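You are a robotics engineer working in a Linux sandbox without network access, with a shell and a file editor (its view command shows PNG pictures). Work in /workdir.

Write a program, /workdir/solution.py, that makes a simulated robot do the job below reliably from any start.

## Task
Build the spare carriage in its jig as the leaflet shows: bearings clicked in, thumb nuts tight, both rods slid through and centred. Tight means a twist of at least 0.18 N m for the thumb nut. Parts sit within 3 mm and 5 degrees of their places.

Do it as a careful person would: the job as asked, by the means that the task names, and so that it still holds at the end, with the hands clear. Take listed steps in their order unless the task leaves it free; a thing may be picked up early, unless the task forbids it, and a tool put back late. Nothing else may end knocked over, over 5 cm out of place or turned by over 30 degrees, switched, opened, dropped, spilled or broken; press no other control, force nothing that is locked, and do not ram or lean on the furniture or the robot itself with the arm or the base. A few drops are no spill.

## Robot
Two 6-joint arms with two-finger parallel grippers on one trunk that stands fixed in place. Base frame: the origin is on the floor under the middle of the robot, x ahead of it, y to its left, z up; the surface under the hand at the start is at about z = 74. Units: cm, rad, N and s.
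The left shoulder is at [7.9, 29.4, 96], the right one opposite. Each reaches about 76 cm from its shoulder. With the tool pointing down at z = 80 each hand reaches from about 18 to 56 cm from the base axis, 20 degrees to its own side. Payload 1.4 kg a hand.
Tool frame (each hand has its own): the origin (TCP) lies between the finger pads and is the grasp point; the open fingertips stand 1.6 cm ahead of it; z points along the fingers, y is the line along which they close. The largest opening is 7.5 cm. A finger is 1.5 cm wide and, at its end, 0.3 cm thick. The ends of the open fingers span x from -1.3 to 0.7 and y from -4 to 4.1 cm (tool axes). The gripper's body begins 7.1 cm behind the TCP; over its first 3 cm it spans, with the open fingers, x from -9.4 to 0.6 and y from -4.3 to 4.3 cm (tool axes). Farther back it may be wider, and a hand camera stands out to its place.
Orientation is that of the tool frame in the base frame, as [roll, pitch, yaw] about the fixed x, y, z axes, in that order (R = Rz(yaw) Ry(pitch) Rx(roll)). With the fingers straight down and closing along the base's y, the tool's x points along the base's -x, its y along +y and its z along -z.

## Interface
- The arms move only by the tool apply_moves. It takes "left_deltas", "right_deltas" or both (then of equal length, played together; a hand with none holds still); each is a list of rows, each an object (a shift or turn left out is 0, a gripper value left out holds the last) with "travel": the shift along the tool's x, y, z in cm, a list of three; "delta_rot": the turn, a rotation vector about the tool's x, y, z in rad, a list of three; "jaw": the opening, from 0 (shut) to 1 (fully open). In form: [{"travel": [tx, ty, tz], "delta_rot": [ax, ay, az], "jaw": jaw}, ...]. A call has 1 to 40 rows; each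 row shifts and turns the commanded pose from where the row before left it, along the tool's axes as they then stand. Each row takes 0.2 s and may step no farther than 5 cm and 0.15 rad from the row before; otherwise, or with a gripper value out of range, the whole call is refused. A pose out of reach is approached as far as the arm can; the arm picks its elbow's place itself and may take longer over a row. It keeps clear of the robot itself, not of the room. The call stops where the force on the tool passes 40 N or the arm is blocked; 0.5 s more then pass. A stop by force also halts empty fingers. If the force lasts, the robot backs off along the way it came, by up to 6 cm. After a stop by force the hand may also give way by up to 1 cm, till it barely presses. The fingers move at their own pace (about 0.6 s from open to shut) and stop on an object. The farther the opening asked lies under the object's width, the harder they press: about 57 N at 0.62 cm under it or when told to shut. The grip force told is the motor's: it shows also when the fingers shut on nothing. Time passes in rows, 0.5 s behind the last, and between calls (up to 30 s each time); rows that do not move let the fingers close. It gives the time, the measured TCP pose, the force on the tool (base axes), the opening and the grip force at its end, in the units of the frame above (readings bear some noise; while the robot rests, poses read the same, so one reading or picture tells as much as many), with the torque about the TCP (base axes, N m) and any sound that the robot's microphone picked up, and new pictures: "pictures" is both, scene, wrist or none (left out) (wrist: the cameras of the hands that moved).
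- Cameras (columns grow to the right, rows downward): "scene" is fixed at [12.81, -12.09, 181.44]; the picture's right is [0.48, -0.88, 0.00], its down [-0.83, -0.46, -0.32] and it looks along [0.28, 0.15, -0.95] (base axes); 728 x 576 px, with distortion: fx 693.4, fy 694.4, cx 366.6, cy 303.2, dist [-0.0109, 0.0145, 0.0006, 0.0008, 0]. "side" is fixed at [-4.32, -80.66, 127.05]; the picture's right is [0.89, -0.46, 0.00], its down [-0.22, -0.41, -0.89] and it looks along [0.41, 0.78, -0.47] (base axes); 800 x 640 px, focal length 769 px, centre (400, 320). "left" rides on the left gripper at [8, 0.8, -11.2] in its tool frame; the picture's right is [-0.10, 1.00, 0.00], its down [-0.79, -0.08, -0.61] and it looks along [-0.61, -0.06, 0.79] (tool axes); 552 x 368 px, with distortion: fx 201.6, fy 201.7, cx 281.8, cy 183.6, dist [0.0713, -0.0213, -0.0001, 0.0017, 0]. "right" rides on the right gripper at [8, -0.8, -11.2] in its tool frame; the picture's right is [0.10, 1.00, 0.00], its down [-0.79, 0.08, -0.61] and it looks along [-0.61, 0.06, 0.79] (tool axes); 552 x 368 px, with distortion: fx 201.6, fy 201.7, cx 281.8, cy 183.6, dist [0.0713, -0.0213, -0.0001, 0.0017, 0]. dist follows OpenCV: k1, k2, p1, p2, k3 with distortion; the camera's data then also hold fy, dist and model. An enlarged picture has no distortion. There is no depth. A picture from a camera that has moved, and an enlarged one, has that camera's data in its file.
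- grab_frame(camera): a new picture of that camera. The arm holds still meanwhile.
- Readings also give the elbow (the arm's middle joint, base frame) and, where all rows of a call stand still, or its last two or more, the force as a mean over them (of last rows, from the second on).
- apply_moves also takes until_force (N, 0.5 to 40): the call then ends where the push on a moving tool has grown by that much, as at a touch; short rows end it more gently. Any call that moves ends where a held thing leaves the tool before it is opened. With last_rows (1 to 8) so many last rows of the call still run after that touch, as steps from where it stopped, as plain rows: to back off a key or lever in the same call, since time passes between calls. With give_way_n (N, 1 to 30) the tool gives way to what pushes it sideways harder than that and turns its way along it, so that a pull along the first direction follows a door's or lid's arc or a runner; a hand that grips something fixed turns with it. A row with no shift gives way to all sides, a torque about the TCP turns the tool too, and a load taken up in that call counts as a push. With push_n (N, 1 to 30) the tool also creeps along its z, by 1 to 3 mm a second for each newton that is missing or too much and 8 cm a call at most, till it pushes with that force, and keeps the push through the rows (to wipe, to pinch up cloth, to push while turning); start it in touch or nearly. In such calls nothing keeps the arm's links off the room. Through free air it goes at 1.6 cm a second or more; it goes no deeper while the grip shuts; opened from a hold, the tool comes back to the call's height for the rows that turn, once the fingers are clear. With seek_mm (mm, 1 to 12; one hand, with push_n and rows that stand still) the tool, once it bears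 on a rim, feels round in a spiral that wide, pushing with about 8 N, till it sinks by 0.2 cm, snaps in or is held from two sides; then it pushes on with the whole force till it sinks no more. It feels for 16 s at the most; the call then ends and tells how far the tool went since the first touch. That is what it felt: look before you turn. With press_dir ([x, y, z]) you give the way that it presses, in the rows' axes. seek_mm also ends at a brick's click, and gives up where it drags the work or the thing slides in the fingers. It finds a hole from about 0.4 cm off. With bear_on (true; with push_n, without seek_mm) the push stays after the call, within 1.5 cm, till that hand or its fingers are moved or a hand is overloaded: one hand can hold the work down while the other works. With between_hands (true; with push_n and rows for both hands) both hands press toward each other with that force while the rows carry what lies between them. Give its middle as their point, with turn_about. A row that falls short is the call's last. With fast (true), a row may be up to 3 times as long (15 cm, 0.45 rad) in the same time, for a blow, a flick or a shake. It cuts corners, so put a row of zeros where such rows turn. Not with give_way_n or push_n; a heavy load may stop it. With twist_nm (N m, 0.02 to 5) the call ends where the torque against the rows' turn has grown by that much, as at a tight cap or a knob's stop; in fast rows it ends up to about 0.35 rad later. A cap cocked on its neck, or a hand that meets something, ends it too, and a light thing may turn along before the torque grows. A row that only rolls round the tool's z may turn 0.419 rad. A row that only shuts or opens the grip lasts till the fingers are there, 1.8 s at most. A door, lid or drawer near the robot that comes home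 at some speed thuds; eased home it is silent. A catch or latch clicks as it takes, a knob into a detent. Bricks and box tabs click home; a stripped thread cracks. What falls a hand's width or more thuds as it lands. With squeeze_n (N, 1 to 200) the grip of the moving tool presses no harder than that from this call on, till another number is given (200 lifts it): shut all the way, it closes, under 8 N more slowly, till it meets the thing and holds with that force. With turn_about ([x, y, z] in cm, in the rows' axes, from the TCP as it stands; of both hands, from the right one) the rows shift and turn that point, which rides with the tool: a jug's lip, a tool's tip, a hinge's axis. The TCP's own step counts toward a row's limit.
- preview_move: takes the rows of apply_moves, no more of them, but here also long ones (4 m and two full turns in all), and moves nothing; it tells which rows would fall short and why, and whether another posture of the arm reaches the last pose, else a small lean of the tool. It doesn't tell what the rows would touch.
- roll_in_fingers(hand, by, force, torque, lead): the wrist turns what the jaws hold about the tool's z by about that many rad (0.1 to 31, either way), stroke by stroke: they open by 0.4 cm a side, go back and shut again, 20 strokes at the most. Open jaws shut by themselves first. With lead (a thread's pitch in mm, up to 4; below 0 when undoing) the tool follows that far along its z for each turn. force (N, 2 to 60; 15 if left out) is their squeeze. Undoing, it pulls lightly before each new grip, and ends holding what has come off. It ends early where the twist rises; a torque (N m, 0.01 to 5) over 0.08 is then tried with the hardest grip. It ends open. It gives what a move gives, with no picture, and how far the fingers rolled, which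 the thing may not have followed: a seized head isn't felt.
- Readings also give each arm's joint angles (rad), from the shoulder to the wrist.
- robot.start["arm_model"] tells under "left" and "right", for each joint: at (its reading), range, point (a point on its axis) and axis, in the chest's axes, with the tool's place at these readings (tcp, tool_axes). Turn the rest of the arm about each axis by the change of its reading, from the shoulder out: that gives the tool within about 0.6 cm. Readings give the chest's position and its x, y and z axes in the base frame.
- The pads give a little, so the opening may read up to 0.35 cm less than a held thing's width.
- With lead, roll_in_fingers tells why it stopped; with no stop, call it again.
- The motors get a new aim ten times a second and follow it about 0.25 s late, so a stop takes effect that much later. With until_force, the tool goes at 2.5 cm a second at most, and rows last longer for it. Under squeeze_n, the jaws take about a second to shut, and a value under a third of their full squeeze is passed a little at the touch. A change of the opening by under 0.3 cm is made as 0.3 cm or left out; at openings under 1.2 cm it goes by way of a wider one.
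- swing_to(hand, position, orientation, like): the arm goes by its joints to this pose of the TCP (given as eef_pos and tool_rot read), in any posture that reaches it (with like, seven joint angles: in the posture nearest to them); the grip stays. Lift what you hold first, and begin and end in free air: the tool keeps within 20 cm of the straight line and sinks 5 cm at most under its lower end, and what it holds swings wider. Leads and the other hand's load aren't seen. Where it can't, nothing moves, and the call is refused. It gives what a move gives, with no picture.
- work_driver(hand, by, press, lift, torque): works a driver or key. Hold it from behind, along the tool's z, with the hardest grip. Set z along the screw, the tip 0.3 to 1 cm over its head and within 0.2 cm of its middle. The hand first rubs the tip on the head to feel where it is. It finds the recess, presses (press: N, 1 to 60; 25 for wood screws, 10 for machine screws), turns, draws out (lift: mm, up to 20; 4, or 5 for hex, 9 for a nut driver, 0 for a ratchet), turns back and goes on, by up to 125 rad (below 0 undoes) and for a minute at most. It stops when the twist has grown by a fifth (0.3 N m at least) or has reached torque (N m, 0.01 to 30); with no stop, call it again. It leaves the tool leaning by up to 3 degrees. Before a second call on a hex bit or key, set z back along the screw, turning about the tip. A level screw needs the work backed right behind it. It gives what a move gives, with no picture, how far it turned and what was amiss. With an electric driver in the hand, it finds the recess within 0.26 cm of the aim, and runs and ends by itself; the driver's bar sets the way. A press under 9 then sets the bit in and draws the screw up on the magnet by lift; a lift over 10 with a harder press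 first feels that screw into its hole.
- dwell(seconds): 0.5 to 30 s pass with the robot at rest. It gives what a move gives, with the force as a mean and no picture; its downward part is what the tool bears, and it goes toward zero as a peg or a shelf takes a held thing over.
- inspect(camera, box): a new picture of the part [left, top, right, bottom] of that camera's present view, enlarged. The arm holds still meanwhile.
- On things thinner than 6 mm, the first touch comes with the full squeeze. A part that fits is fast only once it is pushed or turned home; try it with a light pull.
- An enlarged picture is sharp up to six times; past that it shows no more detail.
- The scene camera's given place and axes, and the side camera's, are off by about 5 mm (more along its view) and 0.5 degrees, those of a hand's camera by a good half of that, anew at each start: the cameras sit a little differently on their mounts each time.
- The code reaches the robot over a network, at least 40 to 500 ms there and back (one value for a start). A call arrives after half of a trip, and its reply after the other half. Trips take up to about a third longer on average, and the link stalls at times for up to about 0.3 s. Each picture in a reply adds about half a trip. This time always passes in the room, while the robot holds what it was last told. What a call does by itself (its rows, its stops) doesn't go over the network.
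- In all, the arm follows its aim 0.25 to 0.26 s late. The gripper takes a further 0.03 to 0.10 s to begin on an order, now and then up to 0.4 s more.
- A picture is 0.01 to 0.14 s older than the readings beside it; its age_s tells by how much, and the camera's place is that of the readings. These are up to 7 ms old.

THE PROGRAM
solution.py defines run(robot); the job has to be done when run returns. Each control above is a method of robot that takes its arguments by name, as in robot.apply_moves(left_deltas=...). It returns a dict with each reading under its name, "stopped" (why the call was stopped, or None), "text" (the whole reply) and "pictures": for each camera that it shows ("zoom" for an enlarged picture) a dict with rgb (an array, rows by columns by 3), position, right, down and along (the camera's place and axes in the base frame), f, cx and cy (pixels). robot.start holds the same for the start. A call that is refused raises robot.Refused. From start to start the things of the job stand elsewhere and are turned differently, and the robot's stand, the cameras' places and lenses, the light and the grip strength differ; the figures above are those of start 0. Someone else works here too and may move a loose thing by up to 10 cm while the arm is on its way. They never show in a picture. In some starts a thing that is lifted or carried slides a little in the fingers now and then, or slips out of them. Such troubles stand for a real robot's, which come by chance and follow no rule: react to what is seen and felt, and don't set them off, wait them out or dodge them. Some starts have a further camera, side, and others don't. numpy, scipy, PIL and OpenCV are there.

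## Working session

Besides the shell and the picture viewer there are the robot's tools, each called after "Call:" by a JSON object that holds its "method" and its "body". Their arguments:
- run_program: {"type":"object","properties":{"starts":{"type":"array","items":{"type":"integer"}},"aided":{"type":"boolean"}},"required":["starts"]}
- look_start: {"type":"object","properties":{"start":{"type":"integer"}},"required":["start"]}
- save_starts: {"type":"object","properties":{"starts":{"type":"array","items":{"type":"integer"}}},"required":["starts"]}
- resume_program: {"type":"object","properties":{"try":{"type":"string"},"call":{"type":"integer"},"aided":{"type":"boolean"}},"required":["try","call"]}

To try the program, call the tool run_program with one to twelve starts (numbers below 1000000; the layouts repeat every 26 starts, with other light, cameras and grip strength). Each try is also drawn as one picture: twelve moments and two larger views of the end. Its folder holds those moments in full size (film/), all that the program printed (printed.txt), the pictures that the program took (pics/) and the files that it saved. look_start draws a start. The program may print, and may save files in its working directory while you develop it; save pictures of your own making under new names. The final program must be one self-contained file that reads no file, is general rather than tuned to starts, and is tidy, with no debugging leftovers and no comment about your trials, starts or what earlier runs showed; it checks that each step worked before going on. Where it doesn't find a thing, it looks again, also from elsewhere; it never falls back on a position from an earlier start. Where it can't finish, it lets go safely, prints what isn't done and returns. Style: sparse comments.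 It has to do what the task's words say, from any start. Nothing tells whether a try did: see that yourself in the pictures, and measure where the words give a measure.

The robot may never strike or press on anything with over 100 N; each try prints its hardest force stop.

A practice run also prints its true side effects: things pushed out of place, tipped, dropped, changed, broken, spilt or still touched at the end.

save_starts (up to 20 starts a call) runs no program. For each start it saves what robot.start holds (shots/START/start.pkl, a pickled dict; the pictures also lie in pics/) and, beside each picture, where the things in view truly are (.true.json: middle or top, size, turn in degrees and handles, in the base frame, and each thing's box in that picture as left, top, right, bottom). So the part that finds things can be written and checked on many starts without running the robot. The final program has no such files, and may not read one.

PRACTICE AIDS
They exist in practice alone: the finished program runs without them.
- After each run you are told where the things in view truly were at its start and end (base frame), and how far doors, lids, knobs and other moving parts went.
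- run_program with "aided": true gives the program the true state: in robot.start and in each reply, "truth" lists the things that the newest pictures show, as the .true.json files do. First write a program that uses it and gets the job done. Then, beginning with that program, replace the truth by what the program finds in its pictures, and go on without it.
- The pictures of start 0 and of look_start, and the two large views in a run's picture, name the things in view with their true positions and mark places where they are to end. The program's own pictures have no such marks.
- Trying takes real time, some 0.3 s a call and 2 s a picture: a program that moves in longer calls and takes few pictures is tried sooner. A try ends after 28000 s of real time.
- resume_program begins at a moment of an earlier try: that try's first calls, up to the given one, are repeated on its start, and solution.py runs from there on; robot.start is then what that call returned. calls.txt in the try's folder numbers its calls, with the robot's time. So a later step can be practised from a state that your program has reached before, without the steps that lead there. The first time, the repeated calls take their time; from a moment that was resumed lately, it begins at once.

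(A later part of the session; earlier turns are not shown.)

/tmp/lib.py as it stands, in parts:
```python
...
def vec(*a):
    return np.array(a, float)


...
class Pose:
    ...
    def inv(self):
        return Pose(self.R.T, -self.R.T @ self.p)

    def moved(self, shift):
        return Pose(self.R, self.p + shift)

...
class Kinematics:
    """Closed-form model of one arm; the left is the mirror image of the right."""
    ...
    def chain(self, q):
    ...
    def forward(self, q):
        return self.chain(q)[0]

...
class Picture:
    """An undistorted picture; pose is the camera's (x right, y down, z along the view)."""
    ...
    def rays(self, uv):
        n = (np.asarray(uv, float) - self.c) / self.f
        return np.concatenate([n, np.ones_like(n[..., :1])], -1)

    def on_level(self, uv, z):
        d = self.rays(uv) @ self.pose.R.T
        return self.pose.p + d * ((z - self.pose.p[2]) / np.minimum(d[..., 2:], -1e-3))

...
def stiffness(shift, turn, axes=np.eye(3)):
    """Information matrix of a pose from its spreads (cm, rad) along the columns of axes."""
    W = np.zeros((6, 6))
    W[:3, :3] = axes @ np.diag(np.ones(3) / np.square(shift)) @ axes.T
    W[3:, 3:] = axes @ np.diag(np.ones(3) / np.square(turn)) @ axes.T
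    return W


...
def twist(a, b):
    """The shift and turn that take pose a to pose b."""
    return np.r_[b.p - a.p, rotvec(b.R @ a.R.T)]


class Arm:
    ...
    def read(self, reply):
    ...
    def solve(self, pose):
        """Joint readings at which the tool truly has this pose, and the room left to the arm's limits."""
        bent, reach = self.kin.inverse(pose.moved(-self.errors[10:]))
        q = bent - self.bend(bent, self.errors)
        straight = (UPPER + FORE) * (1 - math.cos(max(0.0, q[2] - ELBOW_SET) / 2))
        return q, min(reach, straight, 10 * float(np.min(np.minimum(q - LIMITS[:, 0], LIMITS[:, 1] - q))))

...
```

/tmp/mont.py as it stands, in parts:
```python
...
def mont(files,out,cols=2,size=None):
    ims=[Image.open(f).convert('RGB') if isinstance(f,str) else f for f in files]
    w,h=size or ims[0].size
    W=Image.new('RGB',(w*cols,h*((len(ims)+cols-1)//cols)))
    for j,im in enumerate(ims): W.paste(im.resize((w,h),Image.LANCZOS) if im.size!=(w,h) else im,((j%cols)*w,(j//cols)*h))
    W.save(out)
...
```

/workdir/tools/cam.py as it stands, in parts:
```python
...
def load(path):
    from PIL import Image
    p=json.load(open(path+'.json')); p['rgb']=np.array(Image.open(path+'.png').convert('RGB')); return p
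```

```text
truly, at the start (base frame, cm): belt idler middle [71.6, 18.3, 74.7], turned 16.0 degrees; belt idler middle [33.6, 31.1, 74.7], turned 72.0 degrees; belt idler middle [42.6, 18.9, 74.7], turned -176.0 degrees; belt idler middle [48.9, 11.7, 74.7], turned 86.0 degrees; spacer middle [64.9, 29.6, 75.0], turned -108.0 degrees; spacer middle [35.0, 9.4, 75.0], turned 66.0 degrees; guide rod middle [49.1, -22.1, 76.0], turned -94.0 degrees; guide rod middle [53.5, -22.4, 76.0], turned -94.0 degrees; cover plate middle [36.5, 19.9, 75.6], turned -87.0 degrees; linear bearing middle [42.6, 26.1, 74.7], turned 111.0 degrees; linear bearing middle [36.8, 4.7, 74.7], turned -72.0 degrees; linear bearing middle [65.6, 16.4, 74.7], turned -175.0 degrees; linear bearing middle [34.9, -4.1, 74.7], turned -139.0 degrees; thumb nut middle [62.8, 10.5, 74.6], turned -112.0 degrees; thumb nut middle [39.5, 38.2, 74.6], turned -107.0 degrees; plate rest middle [36.5, 19.9, 74.7], turned -87.0 degrees
truly, at the end (base frame, cm): belt idler middle [71.6, 18.3, 74.7], turned 16.0 degrees; belt idler middle [33.6, 31.1, 74.7], turned 72.0 degrees; belt idler middle [42.6, 18.9, 74.7], turned -176.0 degrees; belt idler middle [48.9, 11.7, 74.7], turned 86.0 degrees; spacer middle [64.9, 29.6, 75.0], turned -108.0 degrees; spacer middle [35.0, 9.4, 75.0], turned 66.0 degrees; guide rod middle [49.1, -22.1, 76.0], turned -94.0 degrees; guide rod middle [53.5, -22.4, 76.0], turned -94.0 degrees; cover plate middle [36.5, 19.9, 75.6], turned -87.0 degrees; linear bearing middle [42.6, 26.1, 74.7], turned 111.0 degrees; linear bearing middle [36.8, 4.7, 74.7], turned -72.0 degrees; linear bearing middle [65.6, 16.4, 74.7], turned -175.0 degrees; linear bearing middle [34.9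, -4.1, 74.7], turned -139.0 degrees; thumb nut middle [62.8, 10.5, 74.6], turned -112.0 degrees; thumb nut middle [39.5, 38.2, 74.6], turned -107.0 degrees; plate rest middle [36.5, 19.9, 74.7], turned -87.0 degrees
right True [-0.02   0.119  0.07 ]
left True [0.144 0.134 0.126]
jig 0.8691588785046729 428 [54.621  0.551 76.862] [ 1.743 -2.36  -1.854]
right cal sd 0.28 sup 0.96 n 1075 [ 0.48  0.27 -0.6 ] [-0.2  0.2  0.6]
right cal sd 0.37 sup 0.93 n 831 [0.4 0.1 0.1] [0.1 0.3 0.5]
right cal sd 0.16 sup 0.93 n 1022 [-0.2   0.18 -0.01] [-0.1 -0.5  0.1]
right cal sd 0.12 sup 0.94 n 980 [ 0.2  -0.08 -0.  ] [0.2 0.  0.1]
right cal sd 0.12 sup 0.97 n 638 [-0.01  0.38 -0.28] [-0.   0.   0.1]
right cal sd 0.07 sup 0.90 n 1063 [-0.13 -0.03 -0.07] [ 0.4 -0.  -0. ]
right cal sd 0.08 sup 0.97 n 886 [ 0.1   0.26 -0.21] [-0.   0.   0.2]
[-0.041 -0.003  0.006  0.035 -0.005 -0.047  0.001 -0.003 -0.01   0.006  1.241  2.468 -0.313] [[ 0.006  0.026  0.015  0.024  0.018  0.019]
 [-0.003 -0.036 -0.021 -0.019 -0.016 -0.012]]
left first sd 3.21 sup 0.99 n 871 [ 0.56 -3.1  -1.78] [5.3 2.2 0.1]
left cal sd 0.43 sup 0.98 n 894 [0.01 0.55 0.38] [-0.6  0.1  0.2]
left cal sd 0.17 sup 0.98 n 890 [-0.27  0.06  0.29] [-0.1  0.   0.2]
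left cal sd 0.20 sup 0.90 n 991 [-0.44  0.17 -0.09] [ 0.5 -0.4 -0.2]
left cal sd 0.13 sup 0.97 n 909 [-0.04 -0.07  0.02] [-0.1  0.1  0. ]
left cal sd 0.09 sup 0.98 n 900 [-0.04  0.13  0.14] [-0.1 -0.1 -0.1]
left cal sd 0.10 sup 0.96 n 854 [0.1  0.02 0.11] [-0.4  0.1  0. ]
left cal sd 0.15 sup 0.97 n 971 [-0.14  0.15 -0.  ] [ 0.1 -0.3  0.1]
[ 0.025 -0.021 -0.002 -0.077 -0.014  0.    -0.002 -0.001 -0.008 -0.008  0.144  2.059 -0.461] [[ 0.007  0.031  0.011  0.028  0.021  0.016]
 [-0.004 -0.032 -0.028 -0.019 -0.023 -0.016]]

start 1047: the program ran to its end; ended at 69 s after 47 calls; force stops 0; side effects: none; picture: runs/010_start1047/film.png
truly, at the start (base frame, cm): belt idler middle [32.7, 20.0, 74.7], turned 179.0 degrees; belt idler middle [42.2, 37.1, 74.7], turned 33.0 degrees; belt idler middle [61.4, 11.1, 74.7], turned -82.0 degrees; belt idler middle [48.6, 16.7, 75.5], turned -80.0 degrees; spacer middle [54.3, 39.5, 75.0], turned 143.0 degrees; spacer middle [42.8, 24.3, 75.0], turned -3.0 degrees; guide rod middle [44.8, -26.6, 76.0], turned -61.0 degrees; guide rod middle [48.6, -24.5, 76.0], turned -61.0 degrees; cover plate middle [40.9, 13.8, 75.6], turned -102.0 degrees; linear bearing middle [51.3, 11.5, 74.7], turned -7.0 degrees; linear bearing middle [39.1, 4.0, 74.7], turned -78.0 degrees; linear bearing middle [34.3, 24.9, 74.7], turned -133.0 degrees; linear bearing middle [42.8, -2.5, 74.7], turned 78.0 degrees; thumb nut middle [71.0, 32.9, 74.6], turned -23.0 degrees; thumb nut middle [56.2, 18.0, 75.5], turned 90.0 degrees; plate rest middle [40.9, 13.8, 74.7], turned -102.0 degrees
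truly, at the end (base frame, cm): belt idler middle [32.7, 20.0, 74.7], turned 179.0 degrees; belt idler middle [42.2, 37.1, 74.7], turned 33.0 degrees; belt idler middle [61.4, 11.1, 74.7], turned -82.0 degrees; belt idler middle [48.6, 16.7, 75.5], turned -80.0 degrees; spacer middle [54.3, 39.5, 75.0], turned 143.0 degrees; spacer middle [42.8, 24.3, 75.0], turned -3.0 degrees; guide rod middle [44.8, -26.6, 76.0], turned -61.0 degrees; guide rod middle [48.6, -24.5, 76.0], turned -61.0 degrees; cover plate middle [40.9, 13.8, 75.6], turned -102.0 degrees; linear bearing middle [51.3, 11.5, 74.7], turned -7.0 degrees; linear bearing middle [39.1, 4.0, 74.7], turned -78.0 degrees; linear bearing middle [34.3, 24.9, 74.7], turned -133.0 degrees; linear bearing middle [42.8, -2.5, 74.7], turned 78.0 degrees; thumb nut middle [71.0, 32.9, 74.6], turned -23.0 degrees; thumb nut middle [56.2, 18.0, 75.5], turned 90.0 degrees; rod rest middle [46.7, -25.5, 75.0], turned -61.0 degrees
right True [-0.05   0.036  0.284]
left True [-0.03   0.202 -0.269]
jig 0.8986175115207373 434 [53.74  -0.728 75.961] [ 0.152  0.354 -2.335]
right cal sd 0.40 sup 0.94 n 853 [0.82 0.42 0.28] [0.4 0.4 0.9]
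right cal sd 0.26 sup 0.96 n 751 [ 0.16  0.09 -0.47] [ 0.1  0.3 -0.1]
right cal sd 0.32 sup 0.94 n 973 [-0.01  0.18  0.16] [-0.2 -0.1  0.1]
right cal sd 0.13 sup 0.94 n 664 [-0.02  0.12 -0.17] [-0.1  0.1 -0.2]
right cal sd 0.13 sup 0.96 n 841 [-0.07  0.18  0.14] [-0.5 -0.1 -0.3]
right cal sd 0.10 sup 0.93 n 934 [ 0.14 -0.02 -0.06] [ 0.1 -0.1 -0.1]
right cal sd 0.07 sup 0.92 n 907 [ 0.11  0.22 -0.19] [-0.1  0.1  0.2]
[-0.044 -0.009  0.01  -0.021 -0.007 -0.044 -0.003 -0.002 -0.006 -0.001 -1.019  1.346  0.086] [[ 0.005  0.039  0.008  0.036  0.02   0.017]
 [-0.004 -0.034 -0.039 -0.014 -0.019 -0.015]]
left first sd 3.20 sup 0.97 n 990 [ 1.51 -0.89  0.16] [ 0.7  2.9 -0.6]
left cal sd 0.27 sup 0.93 n 1113 [-0.42  0.33  0.07] [-0.2 -0.   0. ]
left cal sd 0.38 sup 0.97 n 926 [0.51 0.41 0.34] [-0.9  0.2  0.5]
left cal sd 0.40 sup 0.94 n 949 [ 0.13 -0.21  0.01] [ 0.2  0.4 -0.1]
left cal sd 0.12 sup 0.99 n 823 [0.08 0.08 0.08] [-0.2 -0.   0.1]
left cal sd 0.18 sup 0.94 n 929 [-0.12  0.2   0.02] [ 0.3 -0.1 -0.1]
left cal sd 0.13 sup 0.95 n 413 [ 0.21  0.2  -0.31] [0.7 0.5 0.2]
left cal sd 0.09 sup 0.94 n 799 [-0.46  0.09  0.05] [ 0.  -0.7  0. ]
[ 0.033 -0.018  0.008 -0.017 -0.023 -0.009 -0.004 -0.004 -0.012 -0.007  1.506  1.253 -0.183] [[ 0.005  0.033  0.012  0.02   0.018  0.014]
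 [-0.009 -0.03  -0.03  -0.018 -0.019 -0.015]]

start 1048: the program ran to its end; ended at 64 s after 47 calls; force stops 0; side effects: none; picture: runs/010_start1048/film.png
truly, at the start (base frame, cm): belt idler middle [61.3, 10.1, 74.7], turned 30.0 degrees; belt idler middle [41.0, 11.4, 74.7], turned -145.0 degrees; belt idler middle [34.4, 32.3, 74.7], turned -130.0 degrees; belt idler middle [38.9, 30.9, 74.7], turned 35.0 degrees; spacer middle [50.7, 40.6, 75.0], turned 179.0 degrees; spacer middle [63.8, 31.4, 75.0], turned 71.0 degrees; guide rod middle [30.8, -11.4, 76.0], turned -103.0 degrees; guide rod middle [35.1, -12.4, 76.0], turned -103.0 degrees; cover plate middle [32.5, 15.9, 75.6], turned -88.0 degrees; linear bearing middle [31.2, 5.9, 74.7], turned 151.0 degrees; linear bearing middle [24.1, 13.2, 74.7], turned 85.0 degrees; linear bearing middle [62.9, 21.4, 74.7], turned 36.0 degrees; linear bearing middle [59.5, 40.8, 74.7], turned -116.0 degrees; thumb nut middle [36.1, 4.8, 74.6], turned -156.0 degrees; thumb nut middle [46.9, -13.2, 74.6], turned 136.0 degrees; rod rest middle [33.0, -11.9, 75.0], turned -103.0 degrees
truly, at the end (base frame, cm): belt idler middle [61.3, 10.1, 74.7], turned 30.0 degrees; belt idler middle [41.0, 11.4, 74.7], turned -145.0 degrees; belt idler middle [34.4, 32.3, 74.7], turned -130.0 degrees; belt idler middle [38.9, 30.9, 74.7], turned 35.0 degrees; spacer middle [50.7, 40.6, 75.0], turned 179.0 degrees; spacer middle [63.8, 31.4, 75.0], turned 71.0 degrees; guide rod middle [30.8, -11.4, 76.0], turned -103.0 degrees; guide rod middle [35.1, -12.4, 76.0], turned -103.0 degrees; cover plate middle [32.5, 15.9, 75.6], turned -88.0 degrees; linear bearing middle [31.2, 5.9, 74.7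], turned 151.0 degrees; linear bearing middle [24.1, 13.2, 74.7], turned 85.0 degrees; linear bearing middle [62.9, 21.4, 74.7], turned 36.0 degrees; linear bearing middle [59.5, 40.8, 74.7], turned -116.0 degrees; thumb nut middle [36.1, 4.8, 74.6], turned -156.0 degrees; thumb nut middle [46.9, -13.2, 74.6], turned 136.0 degrees; plate rest middle [32.5, 15.9, 74.7], turned -88.0 degrees
right True [0.071 0.118 0.194]
left True [-0.236  0.346 -0.005]
jig 0.8724696356275303 494 [49.076  1.768 77.13 ] [ 4.425 -1.139 -2.019]
right cal sd 0.37 sup 0.88 n 1009 [ 1.    0.1  -0.34] [0.2 0.4 0.5]
right cal sd 0.15 sup 0.91 n 793 [-0.09  0.22 -0.14] [-0.2 -0.1  0.1]
right cal sd 0.18 sup 0.92 n 1045 [ 0.01  0.26 -0.17] [ 0.  -0.2  0. ]
right cal sd 0.25 sup 0.95 n 843 [-0.22  0.07 -0.12] [-0.1 -0.4 -0. ]
right cal sd 0.13 sup 0.97 n 745 [-0.06 -0.23  0.01] [ 0.1 -0.1 -0.1]
right cal sd 0.09 sup 0.93 n 900 [0.01 0.12 0.  ] [-0.1 -0.1  0.1]
right cal sd 0.09 sup 0.95 n 868 [-0.05 -0.14 -0.03] [ 0.  -0.2  0. ]
[-0.03   0.003  0.002  0.041  0.049 -0.041  0.004 -0.003 -0.008 -0.006  0.696  3.901 -0.193] [[ 0.002  0.025  0.013  0.025  0.013  0.012]
 [-0.004 -0.033 -0.029 -0.023 -0.016 -0.014]]
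left first sd 3.10 sup 0.99 n 667 [-1.21 -0.5   0.15] [-1.2  2.  -0. ]
left cal sd 0.35 sup 0.94 n 887 [-0.66  0.82  0.29] [-0.3 -0.3 -0.4]
left cal sd 0.25 sup 0.98 n 912 [-0.32 -0.29 -0.19] [ 0.3 -0.4 -0.4]
left cal sd 0.17 sup 0.92 n 1060 [-0.46  0.11  0.09] [-0.  -0.4 -0.4]
left cal sd 0.20 sup 0.87 n 940 [ 0.11  0.14 -0.13] [0.3 0.6 0.1]
left cal sd 0.11 sup 0.98 n 1089 [ 0.26 -0.19  0.05] [ 0.3  0.3 -0. ]
left cal sd 0.08 sup 0.94 n 995 [-0.17  0.02  0.09] [ 0.  -0.4 -0.3]
left cal sd 0.12 sup 0.97 n 860 [-0.07  0.17 -0.05] [ 0.6  0.  -0.2]
[ 0.012 -0.041  0.034  0.001 -0.019 -0.011 -0.006 -0.009 -0.02  -0.006  2.694  2.403 -0.22 ] [[ 0.009  0.028  0.015  0.027  0.02   0.016]
 [-0.005 -0.027 -0.028 -0.018 -0.015 -0.012]]

start 1049: the program ran to its end; ended at 54 s after 47 calls; force stops 0; side effects: none; picture: runs/010_start1049/film.png
truly, at the start (base frame, cm): belt idler middle [43.6, 27.3, 74.7], turned 22.0 degrees; belt idler middle [42.0, -5.0, 74.7], turned -129.0 degrees; belt idler middle [37.8, -0.9, 74.7], turned -147.0 degrees; belt idler middle [46.4, -4.0, 74.7], turned -38.0 degrees; spacer middle [37.1, 12.4, 75.0], turned 160.0 degrees; spacer middle [40.1, 3.7, 75.0], turned 68.0 degrees; guide rod middle [42.8, -18.6, 76.0], turned -85.0 degrees; guide rod middle [47.2, -18.2, 76.0], turned -85.0 degrees; cover plate middle [44.0, 15.5, 75.6], turned -77.0 degrees; linear bearing middle [75.8, 38.2, 74.7], turned 137.0 degrees; linear bearing middle [56.5, 11.0, 75.2], turned -95.0 degrees; linear bearing middle [54.7, 27.0, 75.5], turned 123.0 degrees; linear bearing middle [52.1, 42.3, 74.7], turned 167.0 degrees; thumb nut middle [70.9, 28.7, 74.6], turned -25.0 degrees; thumb nut middle [68.5, 10.8, 74.6],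 turned -110.0 degrees; plate rest middle [44.0, 15.5, 74.7], turned -77.0 degrees
truly, at the end (base frame, cm): belt idler middle [43.6, 27.3, 74.7], turned 22.0 degrees; belt idler middle [42.0, -5.0, 74.7], turned -129.0 degrees; belt idler middle [37.8, -0.9, 74.7], turned -147.0 degrees; belt idler middle [46.4, -4.0, 74.7], turned -38.0 degrees; spacer middle [37.1, 12.4, 75.0], turned 160.0 degrees; spacer middle [40.1, 3.7, 75.0], turned 68.0 degrees; guide rod middle [42.8, -18.6, 76.0], turned -85.0 degrees; guide rod middle [47.2, -18.2, 76.0], turned -85.0 degrees; cover plate middle [44.0, 15.5, 75.6], turned -77.0 degrees; linear bearing middle [75.8, 38.2, 74.7], turned 137.0 degrees; linear bearing middle [56.5, 11.0, 75.2], turned -95.0 degrees; linear bearing middle [54.7, 27.0, 75.5], turned 123.0 degrees; linear bearing middle [52.1, 42.3, 74.7], turned 167.0 degrees; thumb nut middle [70.9, 28.7, 74.6], turned -25.0 degrees; thumb nut middle [68.5, 10.8, 74.6], turned -110.0 degrees; rod rest middle [45.0, -18.4, 75.0], turned -85.0 degrees
right True [ 0.099 -0.27  -0.097]
left True [0.239 0.294 0.132]
jig 0.9261213720316622 379 [58.471  0.067 76.21 ] [-0.311 -0.667  1.435]
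right cal sd 0.45 sup 0.95 n 1002 [-0.17  0.22  0.08] [-0.2 -0.5 -0.3]
right cal sd 0.16 sup 0.94 n 988 [ 0.08  0.   -0.17] [ 0.3 -0.  -0.3]
right cal sd 0.20 sup 0.92 n 1029 [ 0.13  0.02 -0.09] [-0.1 -0.1 -0.2]
right cal sd 0.19 sup 0.96 n 888 [-0.09  0.35 -0.01] [-0.7 -0.2 -0.2]
right cal sd 0.14 sup 0.97 n 919 [0.15 0.26 0.12] [-0.2 -0.2 -0.2]
right cal sd 0.14 sup 0.93 n 940 [ 0.11  0.12 -0.01] [-0.1 -0.2 -0. ]
right cal sd 0.11 sup 0.97 n 867 [-0.06 -0.03 -0.06] [-0.1 -0.   0.1]
[ 0.019 -0.003  0.001  0.001 -0.01   0.018 -0.001 -0.003 -0.017 -0.008  1.04  -1.279 -0.035] [[ 0.007  0.013  0.017  0.002  0.024  0.013]
 [-0.005 -0.04   0.009 -0.019 -0.019 -0.014]]
left first sd 3.30 sup 0.94 n 871 [-0.65  0.56  0.11] [ 2.1 -0.4 -3.9]
left cal sd 0.34 sup 0.91 n 900 [-0.91  0.32 -0.22] [ 0.2 -0.8 -0.4]
left cal sd 0.22 sup 0.88 n 897 [ 0.22 -0.05 -0.14] [ 0.2  0.2 -0. ]
left cal sd 0.18 sup 0.88 n 819 [-0.12  0.07  0.03] [ 0.1 -0.1  0.1]
left cal sd 0.14 sup 0.98 n 975 [-0.16  0.14 -0.19] [ 0.5 -0.2 -0.3]
left cal sd 0.13 sup 0.98 n 886 [-0.16  0.23  0.04] [ 0.2 -0.  -0.2]
left cal sd 0.16 sup 0.86 n 873 [0.17 0.15 0.2 ] [-0.4  0.   0.1]
left cal sd 0.10 sup 0.96 n 743 [ 0.08 -0.05 -0.05] [0.3 0.  0.1]
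[-0.032 -0.01  -0.007 -0.027  0.041 -0.078 -0.002  0.    -0.014  0.004 -1.561 -2.51  -0.346] [[ 0.006  0.038  0.012  0.03   0.019  0.012]
 [-0.006 -0.034 -0.031 -0.015 -0.017 -0.013]]

start 1050: the program ran to its end; ended at 58 s after 47 calls; force stops 0; side effects: none; picture: runs/010_start1050/film.png
truly, at the start (base frame, cm): belt idler middle [48.8, 21.0, 74.7], turned 176.0 degrees; belt idler middle [50.0, 37.1, 74.7], turned 92.0 degrees; belt idler middle [79.0, 31.5, 74.7], turned -163.0 degrees; belt idler middle [45.0, -5.6, 74.7], turned 63.0 degrees; spacer middle [42.0, 6.5, 75.0], turned -45.0 degrees; spacer middle [70.0, 13.9, 75.0], turned 104.0 degrees; guide rod middle [46.7, -22.7, 76.0], turned -83.0 degrees; guide rod middle [51.0, -22.2, 76.0], turned -83.0 degrees; cover plate middle [41.9, 22.9, 75.6], turned -96.0 degrees; linear bearing middle [49.4, 28.5, 74.7], turned 52.0 degrees; linear bearing middle [72.2, 27.2, 74.7], turned -49.0 degrees; linear bearing middle [56.2, 23.2, 75.8], turned -26.0 degrees; linear bearing middle [40.8, -3.8, 74.7], turned 150.0 degrees; thumb nut middle [46.0, 36.0, 74.6], turned 84.0 degrees; thumb nut middle [44.8, 11.0, 74.6], turned -129.0 degrees; rod rest middle [48.8, -22.5, 75.0], turned -83.0 degrees
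truly, at the end (base frame, cm): belt idler middle [48.8, 21.0, 74.7], turned 176.0 degrees; belt idler middle [50.0, 37.1, 74.7], turned 92.0 degrees; belt idler middle [79.0, 31.5, 74.7], turned -163.0 degrees; belt idler middle [45.0, -5.6, 74.7], turned 63.0 degrees; spacer middle [42.0, 6.5, 75.0], turned -45.0 degrees; spacer middle [70.0, 13.9, 75.0], turned 104.0 degrees; guide rod middle [46.7, -22.7, 76.0], turned -83.0 degrees; guide rod middle [51.0, -22.2, 76.0], turned -83.0 degrees; cover plate middle [41.9, 22.9, 75.6], turned -96.0 degrees; linear bearing middle [49.4, 28.5, 74.7], turned 52.0 degrees; linear bearing middle [72.2, 27.2, 74.7], turned -49.0 degrees; linear bearing middle [56.2, 23.2, 75.8], turned -26.0 degrees; linear bearing middle [40.8, -3.8, 74.7], turned 150.0 degrees; thumb nut middle [46.0, 36.0, 74.6], turned 84.0 degrees; thumb nut middle [44.8, 11.0, 74.6], turned -129.0 degrees; plate rest middle [41.9, 22.9, 74.7], turned -96.0 degrees
right True [-0.293  0.016  0.641]
left True [ 0.377 -0.316 -0.243]
jig 0.7734627831715211 309 [60.202  6.336 77.775] [ 0.948 -4.932  0.436]
right cal sd 0.60 sup 0.98 n 887 [-0.43  0.24  0.25] [ 0.1 -0.6 -0.5]
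right cal sd 0.32 sup 0.96 n 928 [ 0.93  0.09 -0.5 ] [ 0.2 -0.   0.3]
right cal sd 0.18 sup 0.95 n 897 [ 0.36 -0.05  0.19] [ 0.   0.1 -0.2]
right cal sd 0.17 sup 0.88 n 979 [ 0.2   0.39 -0.21] [-0.2 -0.1  0.3]
right cal sd 0.08 sup 0.96 n 978 [-0.16  0.29 -0.04] [-0.1 -0.2  0. ]
right cal sd 0.08 sup 0.91 n 1023 [ 0.15 -0.25 -0.08] [ 0.3 -0.1  0.1]
right cal sd 0.07 sup 0.96 n 992 [ 0.03  0.1  -0.06] [ 0.1 -0.1 -0.1]
[-0.008  0.008 -0.027  0.089 -0.032 -0.009 -0.009  0.001 -0.011  0.005  3.51   0.521 -0.1  ] [[ 0.003  0.026  0.013  0.015  0.017  0.016]
 [ 0.001 -0.041 -0.016 -0.018 -0.017 -0.014]]
left first sd 3.24 sup 0.98 n 891 [-1.61 -0.24 -0.96] [-0.9 -0.4 -1.3]
left cal sd 0.38 sup 0.90 n 554 [-0.24  0.45 -0.43] [-0.1  0.2  0. ]
left cal sd 0.26 sup 0.98 n 863 [-0.14  0.1   0.19] [-0.4 -0.4 -0.3]
left cal sd 0.33 sup 0.98 n 980 [ 0.17 -0.07  0.09] [ 0.   0.4 -0. ]
left cal sd 0.18 sup 0.97 n 800 [-0.12  0.05  0.03] [-0.  -0.2  0. ]
left cal sd 0.09 sup 0.90 n 943 [-0.19  0.08 -0.16] [-0.2 -0.1  0. ]
left cal sd 0.10 sup 0.98 n 938 [-0.02  0.03  0.1 ] [-0.3 -0.   0.1]
left cal sd 0.09 sup 0.98 n 803 [-0.1  -0.13  0.11] [-0.1 -0.1  0.1]
[-0.008 -0.007  0.005  0.01   0.013 -0.022  0.    -0.005 -0.011 -0.004  2.066  0.538 -0.065] [[ 0.007  0.029  0.015  0.019  0.022  0.013]
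 [-0.005 -0.034 -0.02  -0.02  -0.019 -0.015]]

start 1051: the program ran to its end; ended at 64 s after 47 calls; force stops 0; side effects: none; picture: runs/010_start1051/film.png
truly, at the start (base frame, cm): belt idler middle [59.9, 11.1, 75.5], turned -57.0 degrees; belt idler middle [52.3, 6.0, 74.7], turned 118.0 degrees; belt idler middle [78.6, 22.3, 74.7], turned -93.0 degrees; belt idler middle [42.8, -1.5, 74.7], turned -95.0 degrees; spacer middle [44.9, 2.7, 75.0], turned -47.0 degrees; spacer middle [70.2, 4.2, 75.0], turned -81.0 degrees; guide rod middle [41.3, -28.7, 76.0], turned -77.0 degrees; guide rod middle [45.6, -27.7, 76.0], turned -77.0 degrees; cover plate middle [41.3, 13.6, 75.6], turned -86.0 degrees; linear bearing middle [70.3, 9.5, 74.7], turned 45.0 degrees; linear bearing middle [55.1, 14.8, 75.5], turned -56.0 degrees; linear bearing middle [54.2, 37.2, 74.7], turned 161.0 degrees; linear bearing middle [45.4, -14.4, 74.7], turned -141.0 degrees; thumb nut middle [47.5, 22.3, 74.6], turned 77.0 degrees; thumb nut middle [46.4, 31.3, 74.6], turned 38.0 degrees; rod rest middle [43.5, -28.2, 75.0], turned -77.0 degrees
truly, at the end (base frame, cm): belt idler middle [59.9, 11.1, 75.5], turned -57.0 degrees; belt idler middle [52.3, 6.0, 74.7], turned 118.0 degrees; belt idler middle [78.6, 22.3, 74.7], turned -93.0 degrees; belt idler middle [42.8, -1.5, 74.7], turned -95.0 degrees; spacer middle [44.9, 2.7, 75.0], turned -47.0 degrees; spacer middle [70.2, 4.2, 75.0], turned -81.0 degrees; guide rod middle [41.3, -28.7, 76.0], turned -77.0 degrees; guide rod middle [45.6, -27.7, 76.0], turned -77.0 degrees; cover plate middle [41.3, 13.6, 75.6], turned -86.0 degrees; linear bearing middle [70.3, 9.5, 74.7], turned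 45.0 degrees; linear bearing middle [55.1, 14.8, 75.5], turned -56.0 degrees; linear bearing middle [54.2, 37.2, 74.7], turned 161.0 degrees; linear bearing middle [45.4, -14.4, 74.7], turned -141.0 degrees; thumb nut middle [47.5, 22.3, 74.6], turned 77.0 degrees; thumb nut middle [46.4, 31.3, 74.6], turned 38.0 degrees; rod rest middle [43.5, -28.2, 75.0], turned -77.0 degrees
right True [ 0.335 -0.158  0.157]
left True [0.122 0.303 0.686]
jig 0.8690176322418136 397 [59.421 -3.564 77.744] [ 3.358 -2.518 -2.229]
right cal sd 0.47 sup 0.96 n 792 [ 0.61 -0.32 -0.05] [-0.5  0.4  1. ]
right cal sd 0.27 sup 0.97 n 767 [ 0.41 -0.02 -0.26] [-0.4  0.4  0.6]
right cal sd 0.17 sup 0.92 n 897 [-0.16  0.06  0.15] [-0.1  0.   0.1]
right cal sd 0.11 sup 0.96 n 979 [0.29 0.31 0.12] [-0.6  0.4  0.2]
right cal sd 0.16 sup 0.98 n 824 [-0.47  0.1  -0.06] [-0.2 -0.1 -0. ]
right cal sd 0.08 sup 0.92 n 1081 [ 0.07  0.3  -0.04] [-0.4 -0.  -0.1]
right cal sd 0.09 sup 0.90 n 1023 [ 0.06  0.29 -0.14] [-0.3 -0.1 -0. ]
[-0.035  0.002 -0.005  0.071  0.028 -0.04  -0.    -0.001 -0.009  0.     1.545  3.845 -0.334] [[ 0.005  0.035  0.012  0.028  0.025  0.014]
 [-0.004 -0.037 -0.035 -0.019 -0.022 -0.014]]
left first sd 3.40 sup 0.96 n 876 [-1.82  1.68  0.02] [-3.3  1.6 -2.7]
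left cal sd 0.35 sup 0.94 n 892 [-0.11  0.35  0.25] [0.1 0.5 0.5]
left cal sd 0.32 sup 0.98 n 854 [0.28 0.2  0.18] [-0.6  0.3  0.7]
left cal sd 0.14 sup 0.98 n 945 [ 0.03 -0.04  0.1 ] [-0.   0.  -0.2]
left cal sd 0.10 sup 0.92 n 1032 [0.06 0.44 0.12] [-0.2  0.2 -0.1]
left cal sd 0.11 sup 0.97 n 536 [-0.16  0.09  0.16] [-0.2 -0.2  0.2]
left cal sd 0.09 sup 0.93 n 888 [-0.19  0.43  0.13] [-0.3 -0.   0.2]
left cal sd 0.12 sup 0.84 n 670 [-0.19  0.2   0.22] [ 0.  -0.1  0.7]
[ 0.031 -0.002 -0.005  0.047  0.008 -0.02  -0.004 -0.006 -0.023 -0.012  3.524  2.844 -0.023] [[ 0.001  0.026  0.018  0.018  0.022  0.013]
 [ 0.001 -0.041 -0.014 -0.027 -0.018 -0.009]]
```

```bash
cd /workdir; cat > /tmp/t.py <<'E'
exec(open('/tmp/lib.py').read())
import glob
data=[];E=[]
for f in sorted(glob.glob('runs/010_*/log.pkl')):
    L=pickle.load(open(f,'rb')); jig=Pose(*L[-1]['jig'])
    for side in('right','left'):
        data.append((side,jig,[(d['q'],d['way'],Pose(*d['eye']),Pose(*d['fit'][:2]),d['fit'][2]) for d in L if d.get('side')==side and 'fit' in d]))
    E+=[d['e'] for d in L if d['tag']=='go']
E=np.array(E); print('go err',E.mean(0),E.std(0),np.abs(E).max(0))
pickle.dump(data,open('/tmp/cal.pkl','wb'))
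def loads(K,q):
    pose,points,axes=K.chain(q); masses=np.array([points[2],points[3],pose([-4.4,0,-12])])
    w=[np.cross(axes[j],masses[min(j-1,2):]-points[j])[:,2].sum() for j in range(1,5)]
    cam=pose([6,0,-11]); w.append(np.cross(axes[5],cam-points[5])[2])
    return np.array(w)/vec(60,40,12,5,5)
def test(shared,own,sd=(.08,.002)):
    # linear model: per-arm params marginalised, shared params solved
    A=[];H0=0;g0=0;res=[]
    for side,jig,V in data:
        K=Kinematics(side,[6,30 if side=='left' else -30,96])
        x=np.zeros(9)
        def seen(x,q,eye,extra=0): return (K.forward(q+x[:6]+extra).moved(x[6:9])@eye).inv()@jig
        for it in range(3):
            rows=[];rs=[];S=[];O=[]
            for q,way,eye,fit,info in V:
                p=seen(x,q,eye); H=np.array([twist(p,seen(x+d,q,eye)) for d in 1e-4*np.eye(9)]).T/1e-4
                Wh=np.linalg.cholesky(np.linalg.inv(np.linalg.inv(info)+np.linalg.inv(stiffness(*sd)))).T
                rows.append(Wh@H); rs.append(Wh@twist(p,fit)); l=loads(K,q)
                S.append(Wh@H[:,:6]@shared(q,way,l)); O.append(Wh@H[:,:6]@own(q,way,l))
            H=np.vstack(rows); r=np.concatenate(rs); P=np.diag(1/np.r_[.04,.025,.025,.04,.04,.05,2.5,2.5,.7]**2)
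            if it<2: x=x+np.linalg.solve(H.T@H+P,H.T@r-P@x)
        r=r+H@x; O=np.vstack(O); C=np.eye(len(r))+H@np.linalg.inv(P)@H.T+O@O.T; S=np.vstack(S); Ci=np.linalg.inv(C)
        H0=H0+S.T@Ci@S; g0=g0+S.T@Ci@r; res.append((Ci,S,r,np.linalg.slogdet(C)[1]))
    b=np.linalg.solve(H0,g0); chi=sum((r-S@b)@Ci@(r-S@b) for Ci,S,r,_ in res); n=sum(len(r[2]) for r in res)
    print('chi/n %.2f nll %.0f'%(chi/n,chi+sum(r[3] for r in res)),np.round(1000*b,1),'sd',np.round(1000*np.sqrt(np.diag(np.linalg.inv(H0))),1))
D=lambda *v:np.diag(np.r_[v])[:,np.flatnonzero(np.r_[v]*0+1)]
none=lambda q,w,l:np.zeros((6,1))
sag=lambda q,w,l:np.diag(np.r_[0,l])[:,1:]
way=lambda q,w,l:np.diag(w*1.)
sg=lambda q,w,l:np.diag(np.r_[0,np.tanh(l*5)])[:,3:]
test(sag,none); test(lambda *a:np.c_[sag(*a),way(*a)],none); test(lambda *a:np.c_[sag(*a),way(*a),sg(*a)],none)
test(lambda *a:np.c_[sag(*a),way(*a),sg(*a)],lambda *a:.004*sag(*a))
test(lambda *a:np.c_[sag(*a),way(*a),sg(*a)],lambda *a:np.c_[.004*sag(*a),.0015*way(*a)])
E
python3 /tmp/t.py
```

```text
go err [-0.041  0.    -0.105 -0.     0.003 -0.   ] [0.207 0.195 0.287 0.005 0.01  0.005] [0.849 0.73  1.047 0.015 0.04  0.015]
chi/n 1.78 nll 3310 [ -6.8 -12.5 -17.   -4.3  -9. ] sd [0.9 2.7 1.5 0.6 3.4]
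chi/n 0.88 nll 2340 [ -8.6  -2.9 -16.3   1.5  -9.7  -3.   -2.2  -0.5  -0.9  -3.4  -2.1] sd [1.  2.8 1.7 0.8 3.4 0.1 0.1 0.2 0.2 0.2 0.2]
chi/n 0.87 nll 2328 [ -8.6  -2.5 -15.4   8.3 -19.9  -3.   -2.2  -0.4  -0.9  -3.3  -2.1  -1.4  -2.7   2.4] sd [ 1.   2.8  2.2  2.2 35.4  0.1  0.1  0.2  0.2  0.2  0.2  2.2  0.8  8.1]
chi/n 0.81 nll 2315 [ -8.1  -2.8 -13.8   9.5 -15.6  -2.9  -2.2  -0.4  -0.9  -3.2  -2.   -2.3  -2.9   1.4] sd [ 1.3  3.   2.5  2.5 36.1  0.1  0.2  0.2  0.2  0.2  0.2  2.5  0.9  8.3]
chi/n 0.68 nll 2384 [ -7.   -2.3 -12.2   9.6 -20.1  -2.8  -2.2  -0.5  -0.7  -3.2  -1.9  -4.1  -2.8   2.3] sd [ 1.4  3.2  2.7  2.7 39.6  0.3  0.4  0.4  0.4  0.4  0.4  2.7  0.9  9.1]
```

```bash
cd /workdir; cat > /tmp/t.py <<'E'
exec(open('/tmp/lib.py').read())
import sys,glob; sys.path.insert(0,'tools'); from mont import mont
from PIL import Image
ims=[]
for s in (1045,1050):
    L=pickle.load(open(f'runs/010_start{s}/log.pkl','rb'))
    ims+=[Image.fromarray(d['rgb']).rotate(180) for d in L if d['tag'] in('near','far')]
mont(ims,'pics/m1.png',4,(460,306))
E
python3 /tmp/t.py
```

```text
(no output)
```

View /workdir/pics/m1.png

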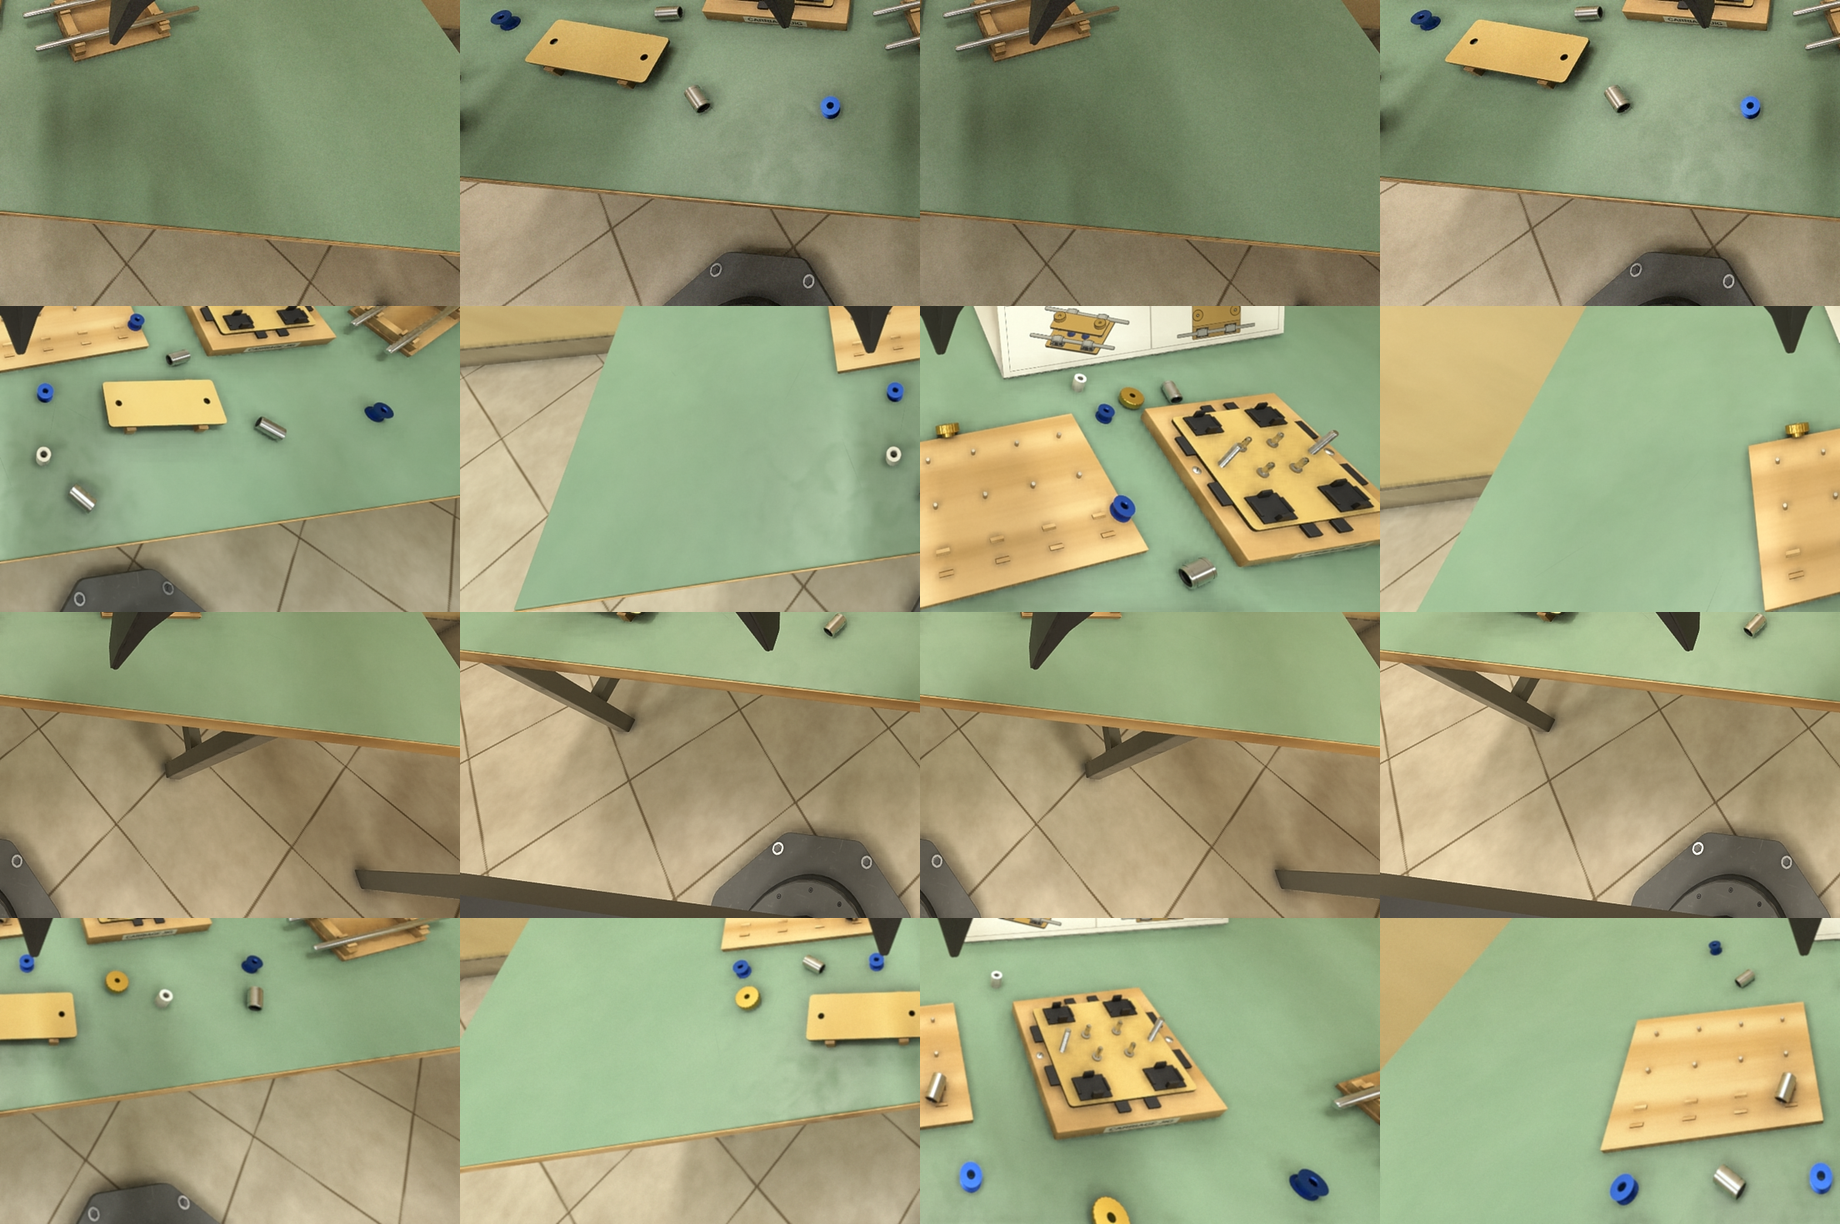

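```bash
cd /workdir; cat > /tmp/t.py <<'E'
exec(open('/tmp/lib.py').read())
import sys,glob; sys.path.insert(0,'tools'); from mont import mont
from PIL import Image
ims=[]
for s in (28,54):
    L=pickle.load(open(f'runs/007_start{s}/log.pkl','rb'))
    for tag,cam,p in L:
        if tag in('rods','cover'): ims.append(Image.fromarray(p['rgb']))
mont(ims,'pics/m1.png',4,(480,384))
r=pickle.load(open('shots/0/start.pkl','rb')); A=Picture(r['pictures']['scene']); B=Picture(r['pictures']['side'])
def tri(a,b):
    d1=A.rays(a)@A.pose.R.T; d2=B.rays(b)@B.pose.R.T; t=np.linalg.lstsq(np.c_[d1,-d2],B.pose.p-A.pose.p,rcond=None)[0]; return A.pose.p+t[0]*d1,B.pose.p+t[1]*d2
print(tri(vec(470,51),vec(613,128)),tri(vec(634,336),vec(725,452)),A.on_level(vec(407,220),74),A.on_level(vec(634,336),74))
E
python3 /tmp/t.py
```

```text
(array([77.361,  6.647, 98.877]), array([77.413,  6.609, 98.909])) (array([ 60.574, -35.31 ,  73.004]), array([ 60.924, -35.566,  73.213])) [60.623  6.434 74.   ] [ 60.135 -35.096  74.   ]
```

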